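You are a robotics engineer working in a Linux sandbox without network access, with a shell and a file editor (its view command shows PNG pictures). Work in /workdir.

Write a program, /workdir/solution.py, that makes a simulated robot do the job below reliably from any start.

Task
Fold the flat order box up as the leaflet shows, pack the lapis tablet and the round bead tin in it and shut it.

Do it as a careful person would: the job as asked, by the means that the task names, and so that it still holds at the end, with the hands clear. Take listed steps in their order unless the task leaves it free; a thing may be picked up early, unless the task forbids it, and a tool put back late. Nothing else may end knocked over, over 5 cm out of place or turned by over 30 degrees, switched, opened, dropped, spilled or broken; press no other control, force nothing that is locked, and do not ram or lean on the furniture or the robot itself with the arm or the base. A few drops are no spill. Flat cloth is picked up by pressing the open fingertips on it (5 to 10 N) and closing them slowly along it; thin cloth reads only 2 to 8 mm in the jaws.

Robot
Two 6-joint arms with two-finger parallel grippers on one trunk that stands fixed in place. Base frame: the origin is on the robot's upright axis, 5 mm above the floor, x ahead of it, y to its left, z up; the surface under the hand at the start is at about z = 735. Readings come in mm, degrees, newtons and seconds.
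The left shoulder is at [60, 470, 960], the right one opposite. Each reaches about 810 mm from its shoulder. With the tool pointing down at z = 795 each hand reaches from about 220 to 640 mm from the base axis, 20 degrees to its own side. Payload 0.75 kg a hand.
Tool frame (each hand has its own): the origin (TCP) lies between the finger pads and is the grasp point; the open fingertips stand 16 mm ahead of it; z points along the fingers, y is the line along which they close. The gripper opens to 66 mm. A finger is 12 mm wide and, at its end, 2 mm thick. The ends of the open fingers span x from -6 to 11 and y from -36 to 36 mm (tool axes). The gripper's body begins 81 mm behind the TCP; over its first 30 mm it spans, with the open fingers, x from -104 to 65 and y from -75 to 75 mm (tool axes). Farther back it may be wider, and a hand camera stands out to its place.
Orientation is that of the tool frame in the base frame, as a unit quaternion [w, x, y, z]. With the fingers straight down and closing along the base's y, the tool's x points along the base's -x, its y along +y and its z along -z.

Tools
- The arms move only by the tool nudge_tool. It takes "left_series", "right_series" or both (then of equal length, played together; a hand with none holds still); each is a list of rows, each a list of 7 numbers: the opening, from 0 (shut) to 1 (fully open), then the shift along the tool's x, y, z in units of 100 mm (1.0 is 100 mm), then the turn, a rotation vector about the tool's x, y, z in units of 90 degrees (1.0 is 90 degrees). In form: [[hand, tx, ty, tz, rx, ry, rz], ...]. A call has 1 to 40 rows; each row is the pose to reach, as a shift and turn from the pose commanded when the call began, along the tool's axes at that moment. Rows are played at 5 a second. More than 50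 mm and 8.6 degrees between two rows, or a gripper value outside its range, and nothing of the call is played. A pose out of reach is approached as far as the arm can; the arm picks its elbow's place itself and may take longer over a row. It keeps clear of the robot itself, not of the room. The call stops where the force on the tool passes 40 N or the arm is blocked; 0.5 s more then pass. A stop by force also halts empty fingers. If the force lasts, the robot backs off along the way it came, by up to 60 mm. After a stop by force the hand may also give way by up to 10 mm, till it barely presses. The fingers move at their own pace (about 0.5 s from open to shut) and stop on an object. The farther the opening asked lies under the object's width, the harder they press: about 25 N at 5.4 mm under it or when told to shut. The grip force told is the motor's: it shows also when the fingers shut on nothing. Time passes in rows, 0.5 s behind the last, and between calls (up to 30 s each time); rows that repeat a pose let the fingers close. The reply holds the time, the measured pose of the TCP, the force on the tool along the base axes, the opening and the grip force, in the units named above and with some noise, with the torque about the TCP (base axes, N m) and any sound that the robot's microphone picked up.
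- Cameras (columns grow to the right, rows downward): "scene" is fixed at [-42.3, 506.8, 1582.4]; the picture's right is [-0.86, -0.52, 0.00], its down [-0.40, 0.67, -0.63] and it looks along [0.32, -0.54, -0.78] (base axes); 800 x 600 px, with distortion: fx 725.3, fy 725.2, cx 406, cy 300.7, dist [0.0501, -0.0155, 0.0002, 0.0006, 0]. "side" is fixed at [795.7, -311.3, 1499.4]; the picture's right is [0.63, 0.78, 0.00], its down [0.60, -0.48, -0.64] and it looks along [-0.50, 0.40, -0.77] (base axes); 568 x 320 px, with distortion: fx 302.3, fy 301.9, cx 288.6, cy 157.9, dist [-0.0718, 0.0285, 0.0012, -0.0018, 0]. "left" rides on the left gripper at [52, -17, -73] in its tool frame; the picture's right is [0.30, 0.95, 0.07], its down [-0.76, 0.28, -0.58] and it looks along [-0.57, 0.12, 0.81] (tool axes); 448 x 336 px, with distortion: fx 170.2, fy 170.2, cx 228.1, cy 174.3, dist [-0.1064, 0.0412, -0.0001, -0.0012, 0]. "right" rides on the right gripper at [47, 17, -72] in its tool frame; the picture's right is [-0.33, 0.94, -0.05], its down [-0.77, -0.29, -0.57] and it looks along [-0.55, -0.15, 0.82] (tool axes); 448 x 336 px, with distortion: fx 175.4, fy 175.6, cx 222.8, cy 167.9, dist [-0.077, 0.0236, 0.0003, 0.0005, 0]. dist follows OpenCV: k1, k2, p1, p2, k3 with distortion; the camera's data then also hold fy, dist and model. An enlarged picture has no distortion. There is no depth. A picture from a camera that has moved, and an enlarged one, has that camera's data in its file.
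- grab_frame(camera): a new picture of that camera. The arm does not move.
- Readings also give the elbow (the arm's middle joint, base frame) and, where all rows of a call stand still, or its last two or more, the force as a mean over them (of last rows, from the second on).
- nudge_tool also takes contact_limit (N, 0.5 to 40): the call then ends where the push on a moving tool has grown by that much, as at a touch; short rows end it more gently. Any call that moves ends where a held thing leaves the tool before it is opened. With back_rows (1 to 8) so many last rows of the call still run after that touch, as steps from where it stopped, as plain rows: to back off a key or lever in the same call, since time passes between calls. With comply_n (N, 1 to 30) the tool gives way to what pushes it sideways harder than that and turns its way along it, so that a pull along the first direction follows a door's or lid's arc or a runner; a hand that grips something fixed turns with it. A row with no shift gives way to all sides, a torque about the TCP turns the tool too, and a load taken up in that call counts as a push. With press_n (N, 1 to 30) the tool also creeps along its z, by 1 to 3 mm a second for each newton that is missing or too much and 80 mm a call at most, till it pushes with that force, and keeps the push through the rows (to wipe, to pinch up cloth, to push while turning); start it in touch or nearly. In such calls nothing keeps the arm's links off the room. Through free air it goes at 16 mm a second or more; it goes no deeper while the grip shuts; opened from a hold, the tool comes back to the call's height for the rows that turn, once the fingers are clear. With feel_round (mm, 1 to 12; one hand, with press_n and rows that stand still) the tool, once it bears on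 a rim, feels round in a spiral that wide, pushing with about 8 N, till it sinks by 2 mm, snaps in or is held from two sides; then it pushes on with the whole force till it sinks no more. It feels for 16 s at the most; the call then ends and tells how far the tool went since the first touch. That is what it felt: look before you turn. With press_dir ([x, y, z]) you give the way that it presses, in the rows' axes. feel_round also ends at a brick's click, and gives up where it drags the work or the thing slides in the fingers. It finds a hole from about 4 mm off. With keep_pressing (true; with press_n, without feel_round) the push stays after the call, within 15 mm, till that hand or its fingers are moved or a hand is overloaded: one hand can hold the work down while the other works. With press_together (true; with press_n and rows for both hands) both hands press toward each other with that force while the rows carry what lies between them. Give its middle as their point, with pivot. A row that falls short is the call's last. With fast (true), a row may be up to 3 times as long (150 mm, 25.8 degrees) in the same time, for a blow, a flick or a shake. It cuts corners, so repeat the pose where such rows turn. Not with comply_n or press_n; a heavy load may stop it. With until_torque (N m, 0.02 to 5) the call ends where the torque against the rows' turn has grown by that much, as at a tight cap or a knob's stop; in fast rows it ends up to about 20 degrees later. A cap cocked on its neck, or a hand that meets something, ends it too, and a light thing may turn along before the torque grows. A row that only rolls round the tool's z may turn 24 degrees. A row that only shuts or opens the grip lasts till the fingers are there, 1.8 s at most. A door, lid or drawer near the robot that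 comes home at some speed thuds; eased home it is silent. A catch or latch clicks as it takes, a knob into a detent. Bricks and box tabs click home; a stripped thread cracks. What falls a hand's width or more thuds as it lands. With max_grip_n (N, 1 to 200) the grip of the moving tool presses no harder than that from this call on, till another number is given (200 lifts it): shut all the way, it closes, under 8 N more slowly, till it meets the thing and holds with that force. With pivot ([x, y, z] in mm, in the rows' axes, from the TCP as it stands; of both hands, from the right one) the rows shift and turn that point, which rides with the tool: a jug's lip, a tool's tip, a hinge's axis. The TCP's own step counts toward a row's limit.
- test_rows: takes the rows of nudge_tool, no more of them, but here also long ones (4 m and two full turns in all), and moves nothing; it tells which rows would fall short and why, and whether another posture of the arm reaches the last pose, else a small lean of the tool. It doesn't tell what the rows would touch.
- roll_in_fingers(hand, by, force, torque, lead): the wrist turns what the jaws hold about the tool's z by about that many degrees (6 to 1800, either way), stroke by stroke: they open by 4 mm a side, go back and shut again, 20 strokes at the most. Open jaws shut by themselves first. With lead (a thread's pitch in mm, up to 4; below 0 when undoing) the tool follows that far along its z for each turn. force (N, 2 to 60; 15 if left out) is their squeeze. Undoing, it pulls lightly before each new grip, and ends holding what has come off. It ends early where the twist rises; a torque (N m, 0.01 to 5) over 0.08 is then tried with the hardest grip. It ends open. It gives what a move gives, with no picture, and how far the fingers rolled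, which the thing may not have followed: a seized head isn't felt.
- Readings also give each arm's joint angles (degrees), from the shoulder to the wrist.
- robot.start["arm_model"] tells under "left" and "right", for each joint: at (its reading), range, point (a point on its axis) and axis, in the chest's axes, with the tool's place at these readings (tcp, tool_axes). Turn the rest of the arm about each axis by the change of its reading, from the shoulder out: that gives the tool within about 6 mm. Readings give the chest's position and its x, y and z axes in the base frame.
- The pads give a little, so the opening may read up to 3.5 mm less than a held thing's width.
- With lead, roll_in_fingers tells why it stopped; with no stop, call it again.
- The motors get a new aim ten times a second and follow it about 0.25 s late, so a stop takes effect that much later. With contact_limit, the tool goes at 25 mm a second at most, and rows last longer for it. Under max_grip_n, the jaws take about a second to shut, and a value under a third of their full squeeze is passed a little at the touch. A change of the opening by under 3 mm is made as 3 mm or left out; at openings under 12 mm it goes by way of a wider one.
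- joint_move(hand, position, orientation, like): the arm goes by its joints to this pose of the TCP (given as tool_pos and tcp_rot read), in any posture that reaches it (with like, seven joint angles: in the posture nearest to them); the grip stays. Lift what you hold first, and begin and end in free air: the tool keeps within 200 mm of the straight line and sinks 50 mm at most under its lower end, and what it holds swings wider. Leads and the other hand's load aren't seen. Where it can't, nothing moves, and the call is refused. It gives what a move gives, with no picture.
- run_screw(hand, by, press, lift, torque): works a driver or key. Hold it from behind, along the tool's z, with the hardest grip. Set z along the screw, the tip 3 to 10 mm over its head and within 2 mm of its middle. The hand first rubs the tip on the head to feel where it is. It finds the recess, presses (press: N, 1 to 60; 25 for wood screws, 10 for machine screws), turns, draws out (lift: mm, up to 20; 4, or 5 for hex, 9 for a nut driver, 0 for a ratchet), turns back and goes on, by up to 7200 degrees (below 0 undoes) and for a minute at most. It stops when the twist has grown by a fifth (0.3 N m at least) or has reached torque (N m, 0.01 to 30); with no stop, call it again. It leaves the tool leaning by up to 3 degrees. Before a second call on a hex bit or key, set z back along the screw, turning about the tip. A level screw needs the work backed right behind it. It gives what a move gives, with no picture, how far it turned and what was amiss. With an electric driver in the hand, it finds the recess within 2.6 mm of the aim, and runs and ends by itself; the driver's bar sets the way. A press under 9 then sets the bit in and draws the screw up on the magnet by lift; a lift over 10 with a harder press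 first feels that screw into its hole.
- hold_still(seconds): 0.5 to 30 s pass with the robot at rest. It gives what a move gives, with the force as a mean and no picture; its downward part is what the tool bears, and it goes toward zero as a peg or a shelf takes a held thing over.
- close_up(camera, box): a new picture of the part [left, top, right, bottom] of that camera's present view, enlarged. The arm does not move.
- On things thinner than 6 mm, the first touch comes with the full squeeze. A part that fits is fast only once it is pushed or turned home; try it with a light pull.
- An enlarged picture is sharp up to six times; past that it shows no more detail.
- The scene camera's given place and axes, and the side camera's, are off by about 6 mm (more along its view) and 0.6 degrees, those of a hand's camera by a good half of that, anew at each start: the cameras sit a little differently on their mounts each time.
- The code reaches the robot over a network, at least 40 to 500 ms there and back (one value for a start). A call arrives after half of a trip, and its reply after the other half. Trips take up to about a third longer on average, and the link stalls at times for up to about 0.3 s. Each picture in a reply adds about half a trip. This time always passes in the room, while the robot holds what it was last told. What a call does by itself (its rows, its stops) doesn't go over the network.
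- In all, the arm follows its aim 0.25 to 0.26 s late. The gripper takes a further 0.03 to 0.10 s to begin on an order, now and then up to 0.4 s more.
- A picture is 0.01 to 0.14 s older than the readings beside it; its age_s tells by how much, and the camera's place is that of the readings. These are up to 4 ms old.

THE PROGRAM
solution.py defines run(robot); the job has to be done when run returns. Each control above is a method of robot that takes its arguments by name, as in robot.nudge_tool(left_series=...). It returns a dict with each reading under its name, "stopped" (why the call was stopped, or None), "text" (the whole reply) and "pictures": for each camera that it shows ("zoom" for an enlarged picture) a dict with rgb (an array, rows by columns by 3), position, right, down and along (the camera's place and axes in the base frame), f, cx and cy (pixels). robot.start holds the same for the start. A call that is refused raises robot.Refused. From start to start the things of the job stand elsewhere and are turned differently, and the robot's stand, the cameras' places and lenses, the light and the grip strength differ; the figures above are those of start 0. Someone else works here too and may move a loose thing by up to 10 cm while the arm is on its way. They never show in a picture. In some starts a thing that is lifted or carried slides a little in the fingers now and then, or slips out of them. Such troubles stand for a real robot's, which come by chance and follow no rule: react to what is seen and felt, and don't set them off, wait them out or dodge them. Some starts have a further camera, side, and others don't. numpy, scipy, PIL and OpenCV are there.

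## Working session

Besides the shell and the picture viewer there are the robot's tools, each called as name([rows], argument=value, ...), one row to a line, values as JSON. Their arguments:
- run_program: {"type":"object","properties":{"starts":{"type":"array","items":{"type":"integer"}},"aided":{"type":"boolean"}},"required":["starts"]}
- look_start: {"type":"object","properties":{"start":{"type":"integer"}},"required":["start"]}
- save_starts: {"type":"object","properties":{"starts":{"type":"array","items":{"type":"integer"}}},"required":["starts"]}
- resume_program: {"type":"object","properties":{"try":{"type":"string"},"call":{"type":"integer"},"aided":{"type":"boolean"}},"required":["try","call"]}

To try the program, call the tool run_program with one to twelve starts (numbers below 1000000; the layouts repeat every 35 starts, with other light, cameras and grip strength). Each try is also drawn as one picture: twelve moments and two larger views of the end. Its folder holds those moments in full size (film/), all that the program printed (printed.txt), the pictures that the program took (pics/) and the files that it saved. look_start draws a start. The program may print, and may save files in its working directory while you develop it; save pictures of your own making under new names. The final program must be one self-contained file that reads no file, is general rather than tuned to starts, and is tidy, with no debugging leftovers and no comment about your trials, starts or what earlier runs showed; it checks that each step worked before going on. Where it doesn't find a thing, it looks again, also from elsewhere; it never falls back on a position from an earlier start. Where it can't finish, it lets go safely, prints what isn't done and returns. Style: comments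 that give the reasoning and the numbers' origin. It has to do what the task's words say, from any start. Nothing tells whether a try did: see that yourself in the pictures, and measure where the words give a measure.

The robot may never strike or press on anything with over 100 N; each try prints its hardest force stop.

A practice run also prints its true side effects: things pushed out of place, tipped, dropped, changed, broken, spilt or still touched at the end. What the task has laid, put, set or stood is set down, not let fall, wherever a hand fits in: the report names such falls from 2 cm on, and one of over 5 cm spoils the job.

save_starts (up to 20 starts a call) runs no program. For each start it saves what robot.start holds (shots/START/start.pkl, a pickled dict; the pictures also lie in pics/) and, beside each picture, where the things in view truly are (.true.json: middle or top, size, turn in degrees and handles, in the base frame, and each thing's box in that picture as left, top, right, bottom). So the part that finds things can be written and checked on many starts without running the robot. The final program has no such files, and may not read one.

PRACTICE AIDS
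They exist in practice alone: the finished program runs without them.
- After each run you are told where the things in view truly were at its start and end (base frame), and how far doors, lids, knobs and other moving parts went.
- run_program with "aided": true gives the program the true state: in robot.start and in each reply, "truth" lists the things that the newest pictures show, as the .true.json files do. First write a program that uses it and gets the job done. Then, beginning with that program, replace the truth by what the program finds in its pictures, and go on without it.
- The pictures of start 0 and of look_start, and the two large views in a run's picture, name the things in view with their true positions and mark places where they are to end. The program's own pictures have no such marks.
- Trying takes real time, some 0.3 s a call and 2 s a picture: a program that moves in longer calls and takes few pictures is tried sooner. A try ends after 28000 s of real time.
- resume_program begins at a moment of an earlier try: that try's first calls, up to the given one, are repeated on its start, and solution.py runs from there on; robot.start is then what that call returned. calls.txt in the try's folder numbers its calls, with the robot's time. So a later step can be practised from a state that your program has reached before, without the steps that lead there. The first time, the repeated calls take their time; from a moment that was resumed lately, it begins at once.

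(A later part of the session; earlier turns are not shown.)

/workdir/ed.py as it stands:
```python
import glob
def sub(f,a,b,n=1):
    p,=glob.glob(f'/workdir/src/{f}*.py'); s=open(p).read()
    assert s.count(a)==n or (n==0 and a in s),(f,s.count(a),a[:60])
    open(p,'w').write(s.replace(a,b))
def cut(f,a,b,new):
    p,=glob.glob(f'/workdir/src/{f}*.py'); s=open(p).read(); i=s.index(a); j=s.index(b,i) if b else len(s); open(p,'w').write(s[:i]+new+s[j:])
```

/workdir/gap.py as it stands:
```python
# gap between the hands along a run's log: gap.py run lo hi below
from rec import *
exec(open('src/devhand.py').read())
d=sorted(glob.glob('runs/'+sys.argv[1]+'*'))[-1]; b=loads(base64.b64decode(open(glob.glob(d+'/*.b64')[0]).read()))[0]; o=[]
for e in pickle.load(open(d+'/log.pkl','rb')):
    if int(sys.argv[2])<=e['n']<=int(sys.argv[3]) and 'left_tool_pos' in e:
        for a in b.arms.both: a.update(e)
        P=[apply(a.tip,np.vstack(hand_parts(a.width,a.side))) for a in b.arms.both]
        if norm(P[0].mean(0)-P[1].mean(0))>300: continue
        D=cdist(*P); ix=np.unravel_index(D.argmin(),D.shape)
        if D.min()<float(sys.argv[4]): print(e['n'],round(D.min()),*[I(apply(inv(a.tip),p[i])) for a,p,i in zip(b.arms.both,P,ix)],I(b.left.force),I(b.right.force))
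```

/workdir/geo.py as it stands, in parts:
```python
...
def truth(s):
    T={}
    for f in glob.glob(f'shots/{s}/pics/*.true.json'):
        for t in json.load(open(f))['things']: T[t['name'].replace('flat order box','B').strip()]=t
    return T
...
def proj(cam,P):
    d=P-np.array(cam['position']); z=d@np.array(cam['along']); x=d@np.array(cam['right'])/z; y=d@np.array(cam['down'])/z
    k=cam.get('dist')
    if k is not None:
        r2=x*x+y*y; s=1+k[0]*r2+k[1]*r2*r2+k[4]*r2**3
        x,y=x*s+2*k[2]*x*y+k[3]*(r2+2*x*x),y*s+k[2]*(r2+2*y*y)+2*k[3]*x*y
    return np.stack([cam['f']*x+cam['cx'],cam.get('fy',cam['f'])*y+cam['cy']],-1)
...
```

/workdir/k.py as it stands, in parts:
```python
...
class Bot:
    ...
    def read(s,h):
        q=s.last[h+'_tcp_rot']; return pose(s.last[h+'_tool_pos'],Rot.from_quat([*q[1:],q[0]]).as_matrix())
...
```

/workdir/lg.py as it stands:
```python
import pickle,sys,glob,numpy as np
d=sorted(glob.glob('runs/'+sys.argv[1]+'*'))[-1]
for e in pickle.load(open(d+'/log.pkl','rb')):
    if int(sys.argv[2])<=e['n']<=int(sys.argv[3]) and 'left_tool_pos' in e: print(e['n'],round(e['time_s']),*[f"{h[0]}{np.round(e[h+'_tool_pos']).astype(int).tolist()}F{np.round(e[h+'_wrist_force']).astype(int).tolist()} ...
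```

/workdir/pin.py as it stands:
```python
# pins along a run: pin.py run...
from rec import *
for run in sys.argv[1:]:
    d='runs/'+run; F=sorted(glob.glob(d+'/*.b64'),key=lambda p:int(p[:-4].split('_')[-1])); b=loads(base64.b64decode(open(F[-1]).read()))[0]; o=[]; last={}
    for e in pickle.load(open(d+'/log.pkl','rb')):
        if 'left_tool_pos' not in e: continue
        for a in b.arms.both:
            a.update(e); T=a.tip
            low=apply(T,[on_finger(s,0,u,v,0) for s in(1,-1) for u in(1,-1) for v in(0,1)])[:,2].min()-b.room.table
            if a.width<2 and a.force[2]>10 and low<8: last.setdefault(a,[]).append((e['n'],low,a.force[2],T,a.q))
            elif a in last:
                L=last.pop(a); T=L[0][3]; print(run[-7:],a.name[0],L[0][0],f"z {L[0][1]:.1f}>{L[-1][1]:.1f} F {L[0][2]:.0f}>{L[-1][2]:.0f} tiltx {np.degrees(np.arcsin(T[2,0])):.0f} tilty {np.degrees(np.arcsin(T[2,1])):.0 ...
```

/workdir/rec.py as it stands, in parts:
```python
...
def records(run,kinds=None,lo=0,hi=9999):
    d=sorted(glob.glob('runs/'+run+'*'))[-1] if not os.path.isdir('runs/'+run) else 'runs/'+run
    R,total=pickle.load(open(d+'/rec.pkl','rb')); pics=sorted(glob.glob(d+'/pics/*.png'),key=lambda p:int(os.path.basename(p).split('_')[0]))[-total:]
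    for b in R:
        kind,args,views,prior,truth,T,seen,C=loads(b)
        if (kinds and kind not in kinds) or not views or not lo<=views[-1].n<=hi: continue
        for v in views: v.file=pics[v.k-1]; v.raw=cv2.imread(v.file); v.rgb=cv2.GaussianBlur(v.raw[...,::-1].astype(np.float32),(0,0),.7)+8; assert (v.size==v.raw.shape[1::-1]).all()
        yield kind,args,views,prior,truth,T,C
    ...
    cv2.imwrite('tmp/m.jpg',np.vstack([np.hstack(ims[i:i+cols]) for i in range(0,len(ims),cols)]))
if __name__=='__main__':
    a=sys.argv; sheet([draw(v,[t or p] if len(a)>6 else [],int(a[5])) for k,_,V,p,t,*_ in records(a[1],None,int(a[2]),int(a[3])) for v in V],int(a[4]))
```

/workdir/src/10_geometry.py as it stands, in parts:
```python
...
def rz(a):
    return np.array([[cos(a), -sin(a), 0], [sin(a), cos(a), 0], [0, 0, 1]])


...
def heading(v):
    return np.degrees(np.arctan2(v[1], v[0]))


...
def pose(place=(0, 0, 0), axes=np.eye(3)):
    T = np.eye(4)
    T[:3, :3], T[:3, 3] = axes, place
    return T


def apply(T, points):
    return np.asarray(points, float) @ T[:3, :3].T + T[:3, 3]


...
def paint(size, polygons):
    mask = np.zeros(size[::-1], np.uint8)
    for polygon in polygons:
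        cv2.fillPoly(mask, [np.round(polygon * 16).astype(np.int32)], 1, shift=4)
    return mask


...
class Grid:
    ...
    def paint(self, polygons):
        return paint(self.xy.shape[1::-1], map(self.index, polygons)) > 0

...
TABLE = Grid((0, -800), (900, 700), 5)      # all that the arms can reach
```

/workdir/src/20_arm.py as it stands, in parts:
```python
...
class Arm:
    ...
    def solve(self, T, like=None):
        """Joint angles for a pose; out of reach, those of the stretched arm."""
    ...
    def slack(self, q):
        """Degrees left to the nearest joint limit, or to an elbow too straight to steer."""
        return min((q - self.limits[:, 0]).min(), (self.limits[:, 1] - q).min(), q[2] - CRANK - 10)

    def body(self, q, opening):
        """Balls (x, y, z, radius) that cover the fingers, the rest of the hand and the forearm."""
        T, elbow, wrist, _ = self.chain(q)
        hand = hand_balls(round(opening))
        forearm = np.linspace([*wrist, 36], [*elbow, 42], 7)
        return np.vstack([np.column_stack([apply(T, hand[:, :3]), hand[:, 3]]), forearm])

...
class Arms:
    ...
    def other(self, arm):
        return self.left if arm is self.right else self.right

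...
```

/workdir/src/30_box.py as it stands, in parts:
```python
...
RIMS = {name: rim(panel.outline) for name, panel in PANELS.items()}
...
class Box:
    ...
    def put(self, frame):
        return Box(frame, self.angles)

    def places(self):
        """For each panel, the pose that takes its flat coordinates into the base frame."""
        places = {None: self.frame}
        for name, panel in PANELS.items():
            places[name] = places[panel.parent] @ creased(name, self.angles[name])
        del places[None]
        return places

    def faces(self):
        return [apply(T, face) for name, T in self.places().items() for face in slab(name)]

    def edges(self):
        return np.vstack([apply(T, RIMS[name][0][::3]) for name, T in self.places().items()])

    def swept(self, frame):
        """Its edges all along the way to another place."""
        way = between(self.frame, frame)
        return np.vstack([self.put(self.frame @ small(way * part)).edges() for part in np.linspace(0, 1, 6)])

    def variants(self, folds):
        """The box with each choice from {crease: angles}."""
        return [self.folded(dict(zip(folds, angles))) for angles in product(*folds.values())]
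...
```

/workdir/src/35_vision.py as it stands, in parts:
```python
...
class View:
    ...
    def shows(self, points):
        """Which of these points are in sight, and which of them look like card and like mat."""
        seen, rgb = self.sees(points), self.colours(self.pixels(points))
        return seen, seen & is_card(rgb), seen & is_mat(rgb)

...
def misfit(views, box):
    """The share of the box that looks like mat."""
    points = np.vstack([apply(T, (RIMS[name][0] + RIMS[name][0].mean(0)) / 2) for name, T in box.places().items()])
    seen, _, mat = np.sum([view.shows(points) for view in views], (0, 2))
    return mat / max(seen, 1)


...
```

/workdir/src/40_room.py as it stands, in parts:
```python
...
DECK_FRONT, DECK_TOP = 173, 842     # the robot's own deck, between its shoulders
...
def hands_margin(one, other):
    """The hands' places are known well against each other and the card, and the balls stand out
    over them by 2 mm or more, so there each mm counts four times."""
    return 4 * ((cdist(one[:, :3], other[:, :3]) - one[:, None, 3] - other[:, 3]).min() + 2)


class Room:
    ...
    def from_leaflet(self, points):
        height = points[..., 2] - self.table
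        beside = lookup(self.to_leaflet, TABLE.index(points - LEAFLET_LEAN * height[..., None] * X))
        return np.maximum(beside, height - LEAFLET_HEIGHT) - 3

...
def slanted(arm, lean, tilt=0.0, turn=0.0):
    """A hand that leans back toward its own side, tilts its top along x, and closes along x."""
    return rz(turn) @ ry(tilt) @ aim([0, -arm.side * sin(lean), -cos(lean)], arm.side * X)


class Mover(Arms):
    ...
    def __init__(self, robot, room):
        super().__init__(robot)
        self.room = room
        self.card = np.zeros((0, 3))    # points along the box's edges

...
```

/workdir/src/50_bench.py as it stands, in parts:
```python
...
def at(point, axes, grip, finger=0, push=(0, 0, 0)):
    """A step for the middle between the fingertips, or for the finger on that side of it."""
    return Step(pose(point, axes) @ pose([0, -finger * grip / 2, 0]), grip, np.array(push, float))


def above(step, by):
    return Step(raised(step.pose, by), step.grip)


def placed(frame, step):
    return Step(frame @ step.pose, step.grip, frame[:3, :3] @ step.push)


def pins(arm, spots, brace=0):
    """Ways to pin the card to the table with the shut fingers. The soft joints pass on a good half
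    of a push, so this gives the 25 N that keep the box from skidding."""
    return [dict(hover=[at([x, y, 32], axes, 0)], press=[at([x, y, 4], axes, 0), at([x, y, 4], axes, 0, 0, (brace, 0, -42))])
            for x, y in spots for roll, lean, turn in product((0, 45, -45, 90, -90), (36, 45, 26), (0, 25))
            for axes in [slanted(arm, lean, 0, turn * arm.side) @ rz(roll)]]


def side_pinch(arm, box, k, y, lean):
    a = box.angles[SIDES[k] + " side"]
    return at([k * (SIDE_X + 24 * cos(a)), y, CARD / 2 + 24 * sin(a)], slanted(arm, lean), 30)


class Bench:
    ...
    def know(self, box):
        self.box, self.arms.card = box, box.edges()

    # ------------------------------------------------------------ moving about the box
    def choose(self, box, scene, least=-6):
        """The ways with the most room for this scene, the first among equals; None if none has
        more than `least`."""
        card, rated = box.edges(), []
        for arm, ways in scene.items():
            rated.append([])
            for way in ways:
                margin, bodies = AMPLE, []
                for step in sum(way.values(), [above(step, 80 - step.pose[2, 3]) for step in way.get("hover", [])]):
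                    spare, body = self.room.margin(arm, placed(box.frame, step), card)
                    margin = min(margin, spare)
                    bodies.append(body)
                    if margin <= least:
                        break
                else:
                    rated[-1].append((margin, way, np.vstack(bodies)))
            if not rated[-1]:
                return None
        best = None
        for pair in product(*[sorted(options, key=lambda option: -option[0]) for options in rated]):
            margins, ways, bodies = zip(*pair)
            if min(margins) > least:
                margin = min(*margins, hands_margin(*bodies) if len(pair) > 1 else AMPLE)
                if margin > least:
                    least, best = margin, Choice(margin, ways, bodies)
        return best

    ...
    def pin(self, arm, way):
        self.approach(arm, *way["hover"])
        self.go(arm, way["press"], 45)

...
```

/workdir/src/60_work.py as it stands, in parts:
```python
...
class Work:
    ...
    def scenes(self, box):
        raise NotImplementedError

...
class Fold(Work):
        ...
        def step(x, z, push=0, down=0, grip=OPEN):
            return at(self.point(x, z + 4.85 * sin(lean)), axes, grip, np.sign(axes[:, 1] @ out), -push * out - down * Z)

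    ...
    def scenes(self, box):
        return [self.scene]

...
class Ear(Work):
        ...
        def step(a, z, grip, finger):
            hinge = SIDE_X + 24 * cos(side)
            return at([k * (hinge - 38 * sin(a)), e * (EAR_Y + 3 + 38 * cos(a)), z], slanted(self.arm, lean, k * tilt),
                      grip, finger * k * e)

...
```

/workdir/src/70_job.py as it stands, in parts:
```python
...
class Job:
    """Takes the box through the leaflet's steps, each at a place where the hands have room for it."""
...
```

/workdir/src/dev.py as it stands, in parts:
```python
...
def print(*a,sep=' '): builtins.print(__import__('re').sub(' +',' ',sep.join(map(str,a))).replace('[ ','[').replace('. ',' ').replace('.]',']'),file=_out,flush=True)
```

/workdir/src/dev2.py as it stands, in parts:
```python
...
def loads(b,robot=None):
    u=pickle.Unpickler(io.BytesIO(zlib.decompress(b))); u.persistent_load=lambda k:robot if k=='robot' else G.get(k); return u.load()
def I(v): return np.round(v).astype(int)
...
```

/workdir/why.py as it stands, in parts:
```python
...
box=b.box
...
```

```bash
cd /workdir && cat why.py; cat > why2.py <<'EOF'
# why2.py run state : margins of the options of that state's first work
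from rec import *
def load(run,st):
    b,places,*_=loads(base64.b64decode(open(glob.glob(f'runs/{run}/st_{st}*.b64')[0]).read())); j=Job(b); j.todo=j.todo[-len(places):]; j.places=dict(zip(j.todo,places)); return j,b
def parts(b,arm,step,card):
    s=b.room; q=arm.solve(step.pose); body=arm.body(q,step.grip); x,_,z,radius=body.T
    deck=np.hypot(np.maximum(x-DECK_FRONT,0),np.maximum(z-DECK_TOP,0))+np.minimum(np.maximum(x-DECK_FRONT,z-DECK_TOP),0); q=q-arm.offset
    return np.array([2*(arm.slack(q)-5),2*(q[4]-10),(deck-radius).min(),(s.from_leaflet(body[:,:3])-radius).min(),2*(z-radius-s.table)[8:].min(),4*((cdist(body[8:,:3],card)-radius[8:,None]).min()+3)]),body
N=['lim','sing','deck','leaf','tab','card']
def show(b,box,scene,arm):
    ch=b.choose(box,scene); other=[bd for a,bd in zip(scene,ch.bodies) if a is not arm]; o=[]
    for i,way in enumerate(scene[arm]):
        P=[parts(b,arm,placed(box.frame,st),box.edges()) for st in sum(way.values(),[above(st,80-st.pose[2,3]) for st in way.get('hover',[])])]
        m=np.min([p for p,_ in P],0); h=hands_margin(np.vstack([x for _,x in P]),other[0]) if other else 99
        o.append(f"{'*' if any(way is w for w in ch.ways) else ''}{i}:{N[m.argmin()]}{m.min():.0f}"+(f"/h{h:.0f}" if h<20 else ''))
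    print(f'm{ch.margin:.0f}',*o)
if __name__=='__main__':
    j,b=load(*sys.argv[1:3]); w=j.todo[0]
    for sc in w.scenes(b.box):
        for arm in sc: show(b,b.box.put(j.places[w]),sc,arm)
EOF
python3 why2.py 062_start17 far_wing; python3 why2.py 062_start17 near_wing;  python3 why2.py 062_start17 far_side; python3 why2.py 062_start2 far_side
```

```text
# which limit binds each work at its home
import glob,pickle,sys
import geo,fake
exec(''.join(open(f).read() for f in sorted(glob.glob('src/[1-9]*.py'))))
np.set_printoptions(precision=0,suppress=True,linewidth=200)
f=fake.Fake(16); j=Job(Bench(f)); b=j.bench; room=b.room
def terms(arm,step,card):
    q=arm.solve(step.pose); body=arm.body(q,step.grip); x,_,z,radius=body.T
    deck=np.hypot(np.maximum(x-DECK_FRONT,0),np.maximum(z-DECK_TOP,0))+np.minimum(np.maximum(x-DECK_FRONT,z-DECK_TOP),0)
    return dict(slack=2*(arm.slack(q)-5),sing=2*(q[4]-10),deck=(deck-radius).min(),table=2*(z-radius-room.table)[8:].min(),card=4*((cdist(body[8:,:3],card)-radius[8:,None]).min()+3))
box=b.box
for w in j.todo:
    h=w.home or (400,-100,0); box=box.put(pose([*h[:2],room.table],rz(h[2]))); o=[]
    for sc in w.scenes(box):
        c=b.choose(box,sc,-1000)
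        o.append(f'[{c.margin:.0f}]')
        for arm,way in zip(sc,c.ways):
            m=min((v,k,n,i) for n,st in way.items() for i,s in enumerate(st) for k,v in terms(arm,placed(box.frame,s),box.edges()).items())
            if m[0]<20:o.append(f'{arm.name[0]}:{m[1]}{m[0]:.0f}@{m[2]}{m[3]}')
    print(w.name,*o); box=box.folded(w.result)
m20 0:lim13 1:lim4 2:lim-14/h17 3:lim-28/h1 *4:lim22 5:lim17/h-12 6:lim8/h-32 7:lim-28/h-38
m20 *0:lim23 1:sing13 2:card13 3:sing-13 4:lim17/h-19 5:lim23/h-38 6:card5 7:sing12 8:card-1 9:sing-13 10:lim18/h-31 11:lim23 12:lim23/h-54 13:card-1 14:card16/h-1 15:sing-12 16:lim16/h-87 17:lim23/h-29 18:card-8 19:card10 20:lim-19 21:sing-14 22:lim19/h-16 23:lim24/h11 24:card0 25:card-4 26:card-21 27:card-18 28:lim17/h-47 29:lim24/h19 30:card-11 31:card-1 32:card-11 33:sing-12 34:lim22/h0 35:lim28/h-2 36:card-11 37:card-5 38:card-29 39:card-19 40:lim23 41:lim28 42:card-1/h-18 43:card7 44:card-18 45:sing-11 46:lim22/h-74 47:lim28/h-13 48:card-3 49:card-22 50:card-17 51:card-28 52:card19 53:card17 54:card9 55:card-1 56:card-0 57:sing-11 58:card13/h12 59:card16
m12 0:sing-16 1:sing3 2:deck18 *3:deck18 4:sing0 5:sing14/h6 6:deck29/h-15 7:deck29/h-33
m12 0:lim12/h-12 1:lim21/h-81 *2:card12 3:sing-2/h-77 4:lim2/h-75 5:lim12/h-106 6:lim13/h-134 7:lim22/h-161 8:card11/h-52 9:sing-3/h-124 10:lim4/h-135 11:lim12/h-120 12:card7/h-71 13:lim21/h-86 14:card4/h-15 15:card-3/h-72 16:lim2/h-73 17:lim12/h-84 18:card-2/h-110 19:sing22/h-138 20:card-22/h-108 21:sing-4/h-161 22:lim5/h-120 23:lim13/h-173 24:card-3/h19 25:lim22/h-64 26:card-9/h13 27:sing-3/h-26 28:lim2/h-24 29:lim13/h-56 30:card-2 31:sing20/h-71 32:card-11 33:sing-4/h-34 34:lim9/h-19 35:lim18/h-83 36:card-2/h-75 37:sing19/h-112 38:card-24/h-49 39:sing-4/h-88 40:lim11/h-109 41:lim18/h-139 42:card-4/h-23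 43:card12/h-80 44:card-22/h18 45:card-4/h-40 46:lim9/h-69 47:lim18/h-77 48:card7/h-99 49:card15/h-137 50:lim-17/h-83 51:card-6/h-162 52:lim12/h-120 53:lim19/h-154 54:card6/h12 55:card10/h-13 56:card-8 57:sing-4/h-4 58:lim9/h14 59:lim18/h-67
m11 0:lim-4/h13 1:lim-8/h-87 2:lim-28/h-154 3:lim-28/h-157 *4:lim12/h13 5:lim12/h-86 6:lim10/h-157 7:lim5/h-155
m11 0:lim10/h-48 1:lim1/h6 2:sing1/h12 3:lim7 4:lim-7/h-90 5:lim-29/h-83 6:lim10/h-60 7:lim-0/h16 8:sing1/h-20 9:lim6 10:lim-6/h-83 11:lim-29/h-30 12:lim10/h-136 13:lim2/h-60 14:sing0/h-82 15:lim8 16:lim-6/h-152 17:lim-27/h-134 18:lim11/h12 19:lim0 20:sing-0 21:lim6 22:lim-4/h-55 23:lim-27/h-42 *24:lim11/h13 25:lim3 26:sing-1 27:lim8 28:lim-4/h-70 29:lim-15/h-42
m16 0:lim6 1:lim-5/h-18 2:lim-30/h-102 3:lim-30/h-154 *4:lim16 5:lim9/h-19 6:lim-1/h-103 7:lim-30/h-151
m16 0:lim30/h-48 1:sing5/h6 2:lim31/h12 3:sing-14 4:lim25/h-90 5:lim30/h-83 6:lim31/h-60 7:sing4/h16 8:tab30/h-20 9:sing-15 10:lim26/h-83 11:lim30/h-29 12:lim30/h-136 13:sing5/h-60 14:tab30/h-82 15:sing-14 16:lim25/h-152 17:lim30/h-134 18:lim13/h12 19:sing3 20:lim-15 21:sing-15 22:lim27/h-55 23:lim31/h-42 24:lim30/h13 25:sing4 *26:tab22 27:sing-14 28:lim25/h-70 29:lim31/h-42
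```

```bash
cd /workdir && python3 gap.py 062_start2 133 136 90; python3 gap.py 062_start2 200 208 90; python3 - <<'EOF'
from rec import *
for k,a,V,p,t,T,C in records('062_start2',None,100,226): print(V[-1].n,k,T['B']['centre'],T['B']['yaw'],T['B'].get('tilt'),[v.camera.name for v in V])
EOF
python3 rec.py 062_start2 209 226 4 330
```

```text
133 48 [-106   28 -112] [ -37   77 -104] [ 0 -1 25] [-6 -4  2]
134 48 [-106   28 -112] [ -37   77 -104] [ 0 -1 26] [-2 -2  2]
135 50 [-106   28 -112] [ -37   77 -104] [ 0  0 25] [ 6  4 -4]
136 48 [-106   28 -112] [ -37   77 -104] [-1  1  1] [0 1 0]
200 34 [-37 -77 -88] [-37  77 -88] [-1  2 23] [-9 -5  2]
201 34 [-37 -77 -88] [-37  77 -88] [-1  2 23] [-1 -1  2]
202 34 [-37 -77 -88] [-37  77 -88] [-1  1 23] [1 1 2]
203 8 [-22 -77 -88] [-28  63 -73] [-3  2 24] [ 8  6 -4]
204 36 [-37 -77 -88] [-37  77 -88] [-4  3 24] [-9 -5  2]
205 27 [-37 -77 -88] [-37  77 -88] [-2  2 24] [ 8  6 -3]
206 22 [-37 -77 -88] [-37  31 -88] [-3  1 24] [ 6  5 -2]
207 22 [-37 -77 -88] [-37  31 -88] [-3  0 24] [ 7  4 -3]
208 35 [-37 -77 -88] [-18  43 -37] [-3  2 23] [ 0  0 -4]
124 look [391.0, -33.0, 742.0] -177.0 0 ['left', 'scene', 'side']
130 look [391.0, -33.0, 742.0] -177.0 0 ['right', 'scene', 'side']
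146 look [386.0, -34.0, 742.0] -177.0 0 ['left', 'right', 'scene', 'side']
150 measure [386.0, -34.0, 742.0] -177.0 0 ['left', 'right', 'scene', 'side']
154 look [386.0, -34.0, 742.0] -177.0 0 ['left', 'scene', 'side']
164 look [386.0, -34.0, 742.0] -177.0 0 ['right', 'scene', 'side']
180 look [376.0, -35.0, 742.0] -177.0 0 ['left', 'right', 'scene', 'side']
184 measure [376.0, -35.0, 742.0] -177.0 0 ['left', 'right', 'scene', 'side']
188 look [376.0, -35.0, 742.0] -177.0 0 ['left', 'scene', 'side']
197 look [376.0, -35.0, 742.0] -177.0 0 ['right', 'scene', 'side']
211 look [372.0, -38.0, 742.0] -178.0 0 ['right', 'scene', 'side']
214 measure [372.0, -38.0, 742.0] -178.0 0 ['right', 'scene', 'side']
225 look [362.0, 326.0, 910.0] 90.0 51 ['left', 'right', 'scene', 'side', 'scene', 'right', 'left', 'side']
```

View /workdir/tmp/m.jpg

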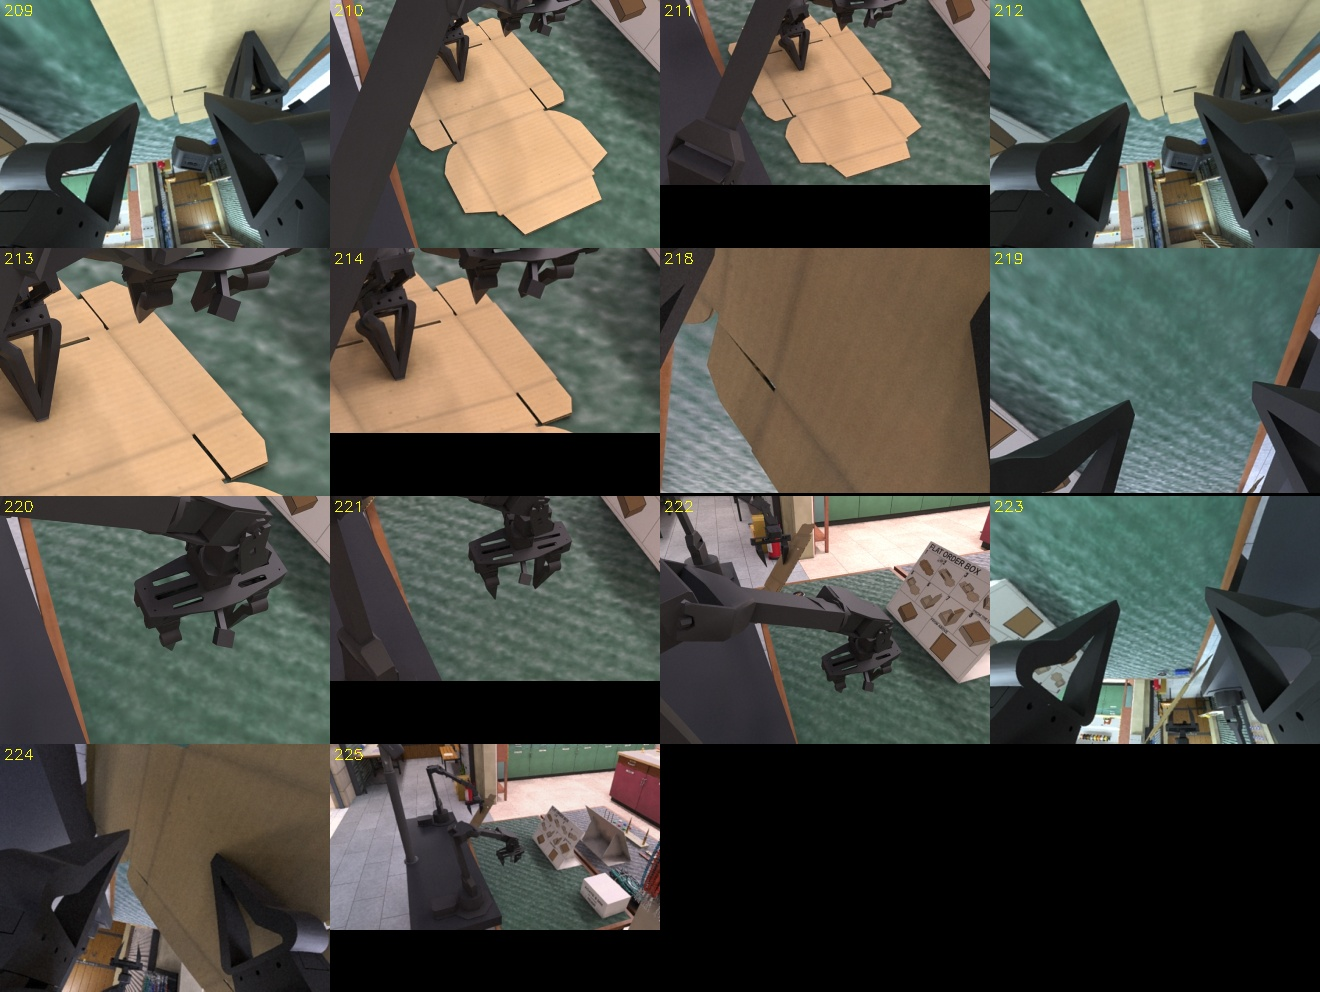

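```bash
cd /workdir
python3 - <<'EOF'
from ed import *
cut('50','def pins(','def side_pinch','''def pins(arm, spots, brace=0):
    """Ways to pin the card to the table with the shut fingers, side by side: one fingertip alone
    would pierce it. The soft joints pass on 0.6 of a push, so this gives about 20 N."""
    return [dict(hover=[at([x, y, 32], axes, 0)], press=[at([x, y, 4], axes, 0), at([x, y, 4], axes, 0, 0, (brace, 0, -33))])
            for x, y in spots for turn, lean in product((0, 15, -15, 30), (36, 45, 26))
            for axes in [slanted(arm, lean, 0, turn * arm.side)]]


''')
sub('30','''        return np.vstack([apply(T, RIMS[name][0][::3]) for name, T in self.places().items()])
''','''        return np.vstack([apply(T, RIMS[name][0][::3]) for name, T in self.places().items()])

    def middles(self):
        """Points on the panels, half way in from their edges."""
        return np.vstack([apply(T, (RIMS[name][0][::3] + RIMS[name][0].mean(0)) / 2) for name, T in self.places().items()])

    def card(self):
        return np.vstack([self.edges(), self.middles()[::2]])
''')
sub('50','box, box.edges()\n','box, box.card()\n')
sub('50','card, rated = box.edges(), []','card, rated = box.card(), []')
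sub('40',"# points along the box's edges","# points all over the box")
cut('35','    points = np.vstack([apply(T, (RIMS','    return mat / max','''    seen, _, mat = np.sum([view.shows(box.middles()) for view in views], (0, 2))
''')
EOF
sed -i 's/box.edges()/box.card()/g' why.py why2.py; export OMP_NUM_THREADS=1 OPENBLAS_NUM_THREADS=1; python3 why.py; python3 why2.py 062_start17 far_wing; python3 why2.py 062_start17 near_wing;  python3 why2.py 062_start17 far_side; python3 why2.py 062_start2 far_side;  python3 why2.py 062_start0 near_side
```

```text
far side [12] r:slack13@land1 l:slack16@press0
near side [3] l:card3@press0
near back ear [20]
far back ear [20]
near front ear [20]
far front ear [20]
front wall [12] l:slack12@down2 [17] r:slack17@hover0 [19] l:slack19@pinch0
back wall [20] [20]
far wing [20] r:slack20@land1
near wing [13] l:slack18@press0
flap [20]
packing [20] [20]
lid [20] [20]
m20 0:lim13 1:lim4 2:lim-14/h17 3:lim-28/h1 *4:lim22 5:lim17/h-12 6:lim8/h-32 7:lim-28/h-38
m20 *0:lim23 1:card8 2:lim17/h-19 3:sing22 4:sing6 5:lim21/h-35 6:lim14/h-16 7:lim15/h6 8:lim9/h-27 9:sing12 10:sing-20 11:lim23/h-37 12:card-11 13:card-21 14:lim22/h0 15:card7 16:card-20 17:lim26/h-6 18:lim19/h1 19:card1 20:lim15/h-11 21:card-2 22:sing-20 23:lim28/h2
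m13 0:sing-16 1:sing3 *2:deck18/h13 3:deck18/h-27 4:sing0/h1 5:sing14/h-30 6:deck29/h-57 7:deck29/h-76
m13 0:lim12/h17 1:card5 2:lim2/h-11 3:lim19/h-19 4:card13/h2 5:lim9/h-77 6:lim-1/h18 7:card1 8:lim-13/h-9 9:sing22/h-69 10:sing-9/h-48 11:lim12/h-110 12:card-2 13:card-21 14:lim9/h11 *15:lim24/h13 16:card-9/h8 17:lim15/h-24 18:card3 19:card-26 20:lim-2/h-10 21:sing17/h-37 22:sing-12/h-12 23:lim18/h-74
m12 0:lim-4 1:lim-8 2:lim-28/h-7 3:lim-28/h-30 *4:lim12 5:lim12/h-13 6:lim10/h-74 7:lim5/h-79
m12 0:lim10/h-48 1:sing1/h12 2:lim-7/h-90 3:lim6/h-0 *4:lim12 5:lim-12/h-82 6:lim8/h-73 7:sing12/h-37 8:lim-9/h-121 9:lim-4/h5 10:lim3 11:lim-29/h-69
m12 0:lim6 1:lim-5/h-35 2:lim-30/h-59 3:lim-30/h-70 *4:lim16/h12 5:lim9/h-73 6:lim-1/h-95 7:lim-30/h-100
m12 0:lim30/h-48 *1:lim31/h12 2:lim25/h-90 3:sing14/h-0 4:sing4 5:lim29/h-82 6:lim23/h-73 7:lim23/h-37 8:lim19/h-121 9:sing5/h5 10:sing-17 11:lim30/h-80
m0 *0:deck0/h2 1:deck-0/h-43 2:deck0/h-58 3:deck1/h-74 4:deck11/h-0 5:deck11/h-68 6:deck11/h-72 7:lim10/h-93
m0 0:leaf23/h-14 1:card-4 2:leaf20/h-65 3:sing18/h-50 4:sing26/h-31 5:sing29/h-70 *6:leaf4/h2 7:card-4 8:leaf8/h-89 9:sing-5/h-91 10:sing0/h-70 11:sing17/h-80
```

```bash
cd /workdir && export OMP_NUM_THREADS=1 OPENBLAS_NUM_THREADS=1; python3 gap.py 062_start13 0 700 16; python3 gap.py 062_start0 170 180 30; python3 - <<'EOF'
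from ed import *
sub('50','''for turn, lean in product((0, 15, -15, 30), (36, 45, 26))
            for axes in [slanted(arm, lean, 0, turn * arm.side)]]''','''for roll, turn, lean in product((0, 180), (0, 15, -15, 30), (36, 45, 26))
            for axes in [slanted(arm, lean, 0, turn * arm.side) @ rz(roll)]]''')
EOF
python3 why.py | head -2;  python3 why2.py 062_start17 far_side; python3 why2.py 062_start2 far_side;  python3 why2.py 062_start0 near_side; python3 why2.py 062_start13 near_side
```

```text
102 12 [-114    7 -112] [ -37   77 -104] [ 0 -1 29] [-1 -5 10]
103 12 [-114    7 -112] [ -37   77 -104] [ 1  0 28] [-2 -5 10]
151 16 [ 22 -77 -88] [-28 -40 -73] [ 5  1 25] [-6 -5 10]
152 16 [ 22 -77 -88] [-28 -40 -73] [ 7  1 24] [-6 -6  9]
335 3 [  62  -27 -112] [  0 -62 -88] [ 5 -9  3] [0 0 2]
336 3 [  54  -27 -112] [  0 -69 -88] [ 4 -7  3] [ 2  4 10]
337 3 [  54  -27 -112] [  0 -69 -88] [ 6 -7  2] [ 3  5 19]
338 3 [  54  -27 -112] [  0 -69 -88] [ 4 -8  2] [ 3  3 24]
339 3 [  54  -27 -112] [  0 -69 -88] [ 5 -8  0] [ 2  2 26]
340 3 [  54  -27 -112] [  0 -69 -88] [ 4 -8  0] [ 5  8 27]
400 16 [  62  -27 -112] [  7 -62 -88] [ 8 -7 -1] [0 1 6]
401 15 [  62  -27 -112] [  7 -62 -88] [ 6 -6 -2] [-2 -4 14]
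523 9 [ -83  -28 -120] [-37 -77 -88] [ 7 -5 26] [-8 -3  5]
177 23 [-114    7 -112] [ -37   77 -104] [-3  2 32] [ 4  1 11]
178 23 [-114    7 -112] [ -37   77 -104] [-4  1 32] [ 6  1 10]
far side [16] l:slack16@press0
near side [13] l:card13@press0
m12 0:lim-4 1:lim-8 2:lim-28/h-7 3:lim-28/h-30 *4:lim12 5:lim12/h-13 6:lim10/h-74 7:lim5/h-79
m12 0:lim10/h-48 1:sing1/h12 2:lim-7/h-90 3:lim6/h-0 *4:lim12 5:lim-12/h-82 6:lim8/h-73 7:sing12/h-37 8:lim-9/h-121 9:lim-4/h5 10:lim3 11:lim-29/h-69 12:lim-10/h-16 13:sing-2 14:lim-14/h-72 15:lim8 16:tab6 17:lim-6/h-19 18:lim10/h-54 19:tab6/h-8 20:lim-4/h-91 21:lim-1 22:lim4 23:lim-27/h8
m12 0:lim6 1:lim-5/h-35 2:lim-30/h-59 3:lim-30/h-70 *4:lim16/h12 5:lim9/h-73 6:lim-1/h-95 7:lim-30/h-100
m12 0:lim30/h-48 *1:lim31/h12 2:lim25/h-90 3:sing14/h-0 4:sing4 5:lim29/h-82 6:lim23/h-73 7:lim23/h-37 8:lim19/h-121 9:sing5/h5 10:sing-17 11:lim30/h-80 12:lim31/h-16 13:tab6 14:lim27/h-72 15:sing11 16:sing4 17:lim27/h-19 18:lim23/h-54 19:tab6/h-8 20:lim20/h-91 21:lim-11 22:sing-16 23:lim-16/h8
m4 0:deck0 1:deck-0/h13 2:deck0/h-14 3:deck1/h-72 *4:deck11 5:deck11/h-40 6:deck11/h-78 7:lim10/h-86
m4 0:leaf23/h-48 1:card-4/h12 2:leaf20/h-90 3:sing18/h-73 4:sing26/h-37 5:sing29/h-121 6:leaf4/h-0 7:card-4 8:leaf8/h-82 9:sing-5/h-112 10:sing0/h-69 11:sing17/h-85 12:leaf20/h-16 13:card-16 14:leaf22/h-72 15:sing18/h-54 16:tab6/h-8 17:sing27/h-91 *18:leaf4 19:card-17 20:leaf3/h-19 21:sing-5/h-84 22:sing2/h-46 23:sing14/h-108
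m10 0:sing-3 *1:sing24/h13 2:deck30/h-14 3:deck31/h-72 4:sing11 5:sing33/h-40 6:deck41/h-78 7:lim29/h-86
m10 0:lim29/h-49 1:card-4/h-35 2:lim25/h-92 3:sing24/h-92 4:sing21/h-75 5:lim30/h-92 6:lim20/h-43 7:card-2 8:lim18/h-87 9:sing3/h-78 10:sing-5/h-90 11:lim33/h-93 12:card26/h-41 13:card-16/h-14 14:lim27/h-63 15:sing22/h-90 16:tab6/h-50 17:lim32/h-70 *18:card10/h13 19:card-13 20:lim19/h-37 21:sing1/h-64 22:sing-5/h-88 23:lim10/h-77
```

```bash
cd /workdir && export OMP_NUM_THREADS=1 OPENBLAS_NUM_THREADS=1; python3 lg.py 062_start0 190 258 | awk 'NR%3==0'; cat > t4.py <<'EOF'
from why2 import *
j,b=load('062_start0','near_side'); w=j.todo[0]
print([(x.name,I(F[:2,3]).tolist(),round(heading(F[:,0]))) for x,F in j.places.items()])
im=np.dstack([(b.room.to_edge>0)*90]*3).astype(np.uint8); im[b.room.to_leaflet<0]=255
ims=[]
for run,st in(('062_start0','near_side'),):
    im[TABLE.paint(b.box.faces())]=(60,140,200)
    ims.append(cv2.resize(im.transpose(1,0,2)[::-1,::-1][10:160,20:270],None,fx=2,fy=2))
cv2.imwrite('tmp/m.jpg',np.hstack(ims))
EOF
python3 t4.py
```

```text
195 273 l[320,338,915]F[3,-1,0]w66 r[352,-38,774]F[-3,-5,3]w30
198 276 l[320,338,915]F[2,-2,-2]w66 r[355,-35,777]F[-1,-1,3]w30
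201 280 l[320,338,915]F[2,-2,0]w66 r[431,9,772]F[-7,-6,2]w2
204 287 l[320,338,915]F[2,-1,-1]w66 r[315,-344,912]F[6,2,-1]w66
213 295 l[320,338,915]F[2,-2,-1]w66 r[433,10,771]F[-7,-6,2]w30
216 298 l[320,338,915]F[3,-1,-2]w66 r[444,19,774]F[-8,-7,4]w2
219 307 l[320,338,915]F[2,-1,-2]w66 r[313,-345,911]F[-5,-1,0]w66
228 313 l[320,338,915]F[3,-1,-1]w66 r[444,18,772]F[8,8,-4]w30
231 316 l[320,338,915]F[2,-2,-1]w66 r[444,19,772]F[-7,-6,1]w30
234 320 l[320,338,915]F[2,-2,-2]w66 r[452,24,771]F[-7,-7,2]w30
240 330 l[320,338,915]F[2,-2,-1]w66 r[452,27,817]F[-7,-8,1]w30
246 333 l[320,338,915]F[3,-1,-1]w66 r[451,26,771]F[8,8,-5]w30
249 336 l[320,338,915]F[2,-1,-2]w66 r[454,29,773]F[-9,-7,2]w2
252 344 l[320,338,915]F[2,-2,-2]w66 r[314,-343,911]F[-5,-1,0]w66
[('near side', [385, 70], 0), ('near back ear', [385, 70], 0), ('far back ear', [370, 10], 0), ('near front ear', [370, 10], 0), ('far front ear', [355, -10], 10), ('front wall', [340, 10], 10), ('back wall', [340, 10], 10), ('far wing', [390, 112], -10), ('near wing', [390, 132], 0), ('flap', [390, 132], 0), ('packing', [370, 135], 5), ('lid', [370, 135], 5)]
```

View /workdir/runs/062_start0/film.png

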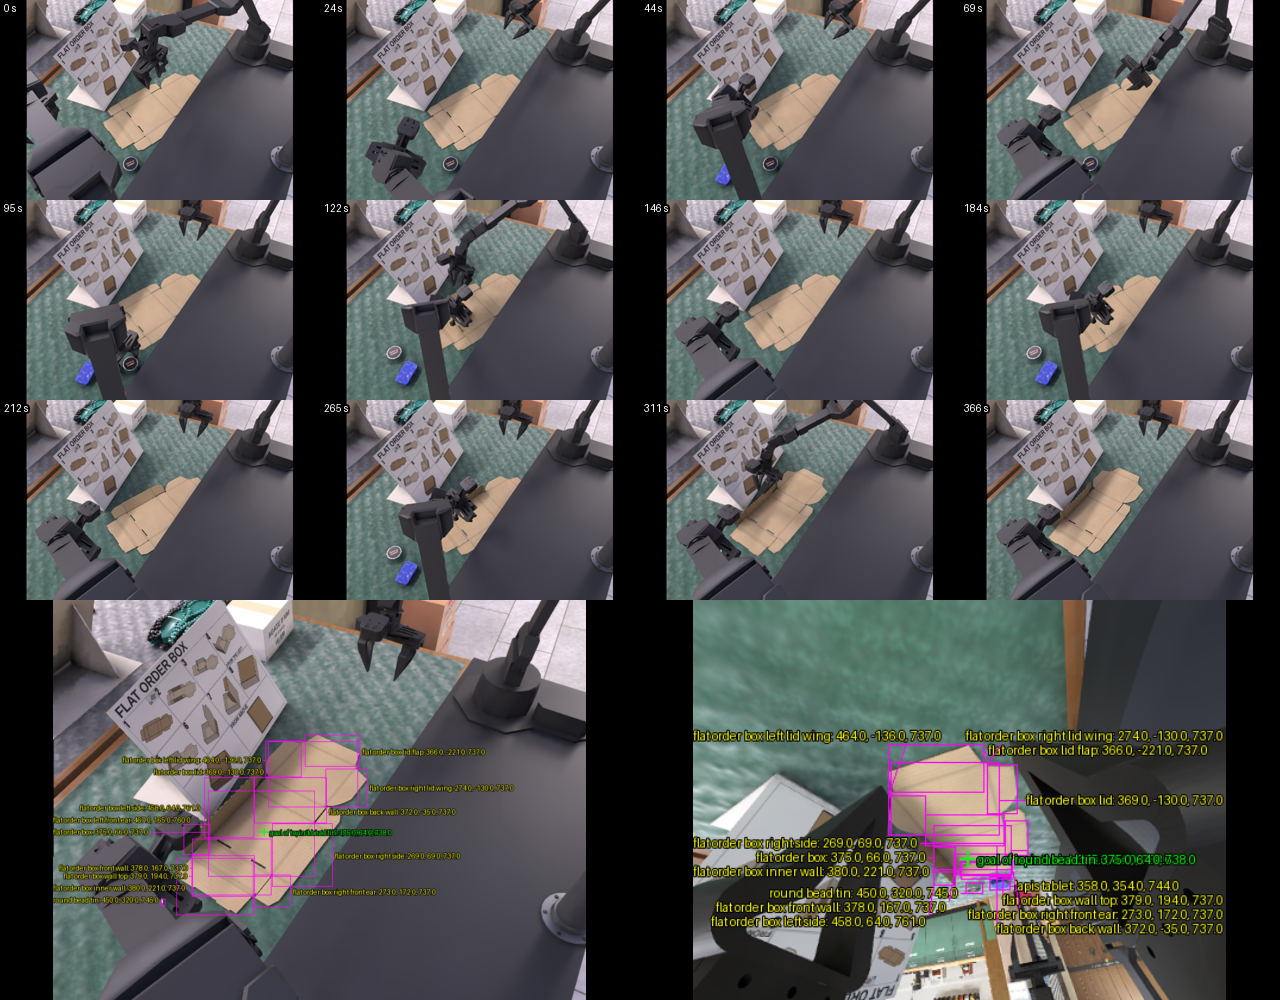

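```bash
cd /workdir && export OMP_NUM_THREADS=1 OPENBLAS_NUM_THREADS=1; python3 - <<'EOF'
import geo,glob
for s in range(20):
    T=geo.truth(s)
    for k,t in T.items():
        if 'leaflet' in k: print(s,{a:b for a,b in t.items() if a in('centre','size','yaw','tilt')})
EOF
cat geo.py | head -30; ls shots | tr '\n' ' '
```

```text
8 {'centre': [531.0, -321.0, 872.0], 'size': [420.0, 193.0, 265.0], 'yaw': -97.0, 'tilt': 0}
import json,glob,pickle,numpy as np,cv2
def truth(s):
    T={}
    for f in glob.glob(f'shots/{s}/pics/*.true.json'):
        for t in json.load(open(f))['things']: T[t['name'].replace('flat order box','B').strip()]=t
    return T
def frame(T):
    c=np.array(T['B']['centre'])
    P=np.array([T[n]['centre'] for n in ['B','B inner wall','B wall top','B front wall','B back wall','B lid','B lid flap'] if n in T])[:,:2]
    th=np.radians(T['B']['yaw']-180); th=(th+np.pi)%(2*np.pi)-np.pi
    if len(P)>3:
        d=np.linalg.svd(P-P.mean(0))[2][0]; d*=np.sign(d[1]); th=np.arctan2(d[1],d[0])-np.pi/2
    R=np.array([[np.cos(th),-np.sin(th),0],[np.sin(th),np.cos(th),0],[0,0,1]])
    return c,R,th
def proj(cam,P):
    d=P-np.array(cam['position']); z=d@np.array(cam['along']); x=d@np.array(cam['right'])/z; y=d@np.array(cam['down'])/z
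    k=cam.get('dist')
    if k is not None:
        r2=x*x+y*y; s=1+k[0]*r2+k[1]*r2*r2+k[4]*r2**3
        x,y=x*s+2*k[2]*x*y+k[3]*(r2+2*x*x),y*s+k[2]*(r2+2*y*y)+2*k[3]*x*y
    return np.stack([cam['f']*x+cam['cx'],cam.get('fy',cam['f'])*y+cam['cy']],-1)
if __name__=='__main__':
    acc={}
    for s in range(20):
        T=truth(s); c,R,th=frame(T)
        for n,t in T.items():
            if 'pivot' in t:
                acc.setdefault(n,[]).append(np.r_[(np.array(t['pivot'])-c)@R,(np.array(t['centre'])-c)@R,(np.array(t.get('handles',[c])[0])-c)@R,np.array(t['axis'])@R])
        print(s,np.round(np.degrees(th),1),'tab',np.round((np.array(T['lapis tablet']['centre'])-c)@R),'tin',np.round((np.array(T['round bead tin']['centre'])-c)@R))
    np.set_printoptions(precision=1,suppress=True,linewidth=200)
0 1 10 11 12 13 14 15 16 17 18 19 2 3 4 5 6 7 8 9 
```

```bash
cd /workdir && python3 - <<'EOF'
import cv2,glob,numpy as np
ims=[cv2.imread(glob.glob(f'shots/{s}/pics/*scene.png')[0])[:400] for s in (0,2)]
cv2.imwrite('tmp/m.jpg',np.hstack([ims[0][:,:500],cv2.imread(glob.glob(f'shots/2/pics/*scene.png')[0])[100:500,400:]]))
EOF
```

```text
(no output)
```

View /workdir/tmp/m.jpg

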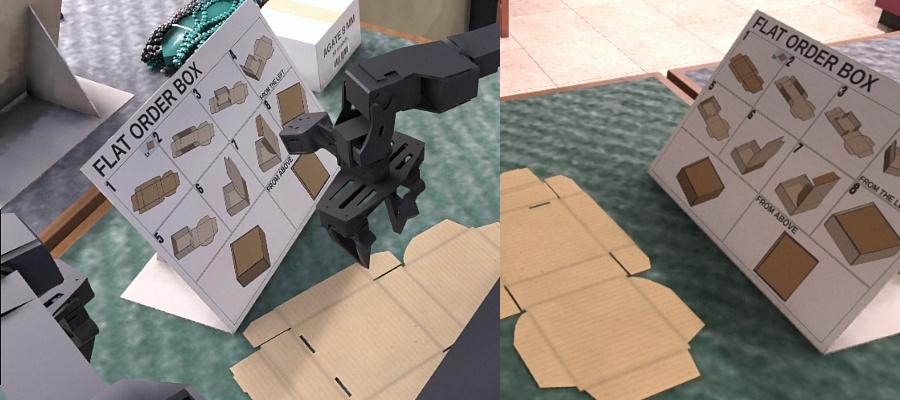

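```bash
cd /workdir && python3 - <<'EOF'
import pickle,numpy as np,geo,cv2
from scipy.optimize import least_squares
for s,pts in((0,[(233,334,0),(80,170,265),(250,-3,265),(122,297,0)]),(2,[(548,273,0),(656,109,265),(726,453,0)])):
    c=pickle.load(open(f'shots/{s}/start.pkl','rb'))['pictures']['scene']; z=geo.truth(s)['B']['centre'][2]-1.5
    print([least_squares(lambda p:geo.proj(c,np.r_[p,z+h])-[u,v],[500,0]).x.round() for u,v,h in pts])
EOF
```

```text
[array([493., 104.]), array([637., 135.]), array([ 715., -283.]), array([679., 136.])]
[array([705.,  90.]), array([837.,  70.]), array([ 685., -317.])]
```

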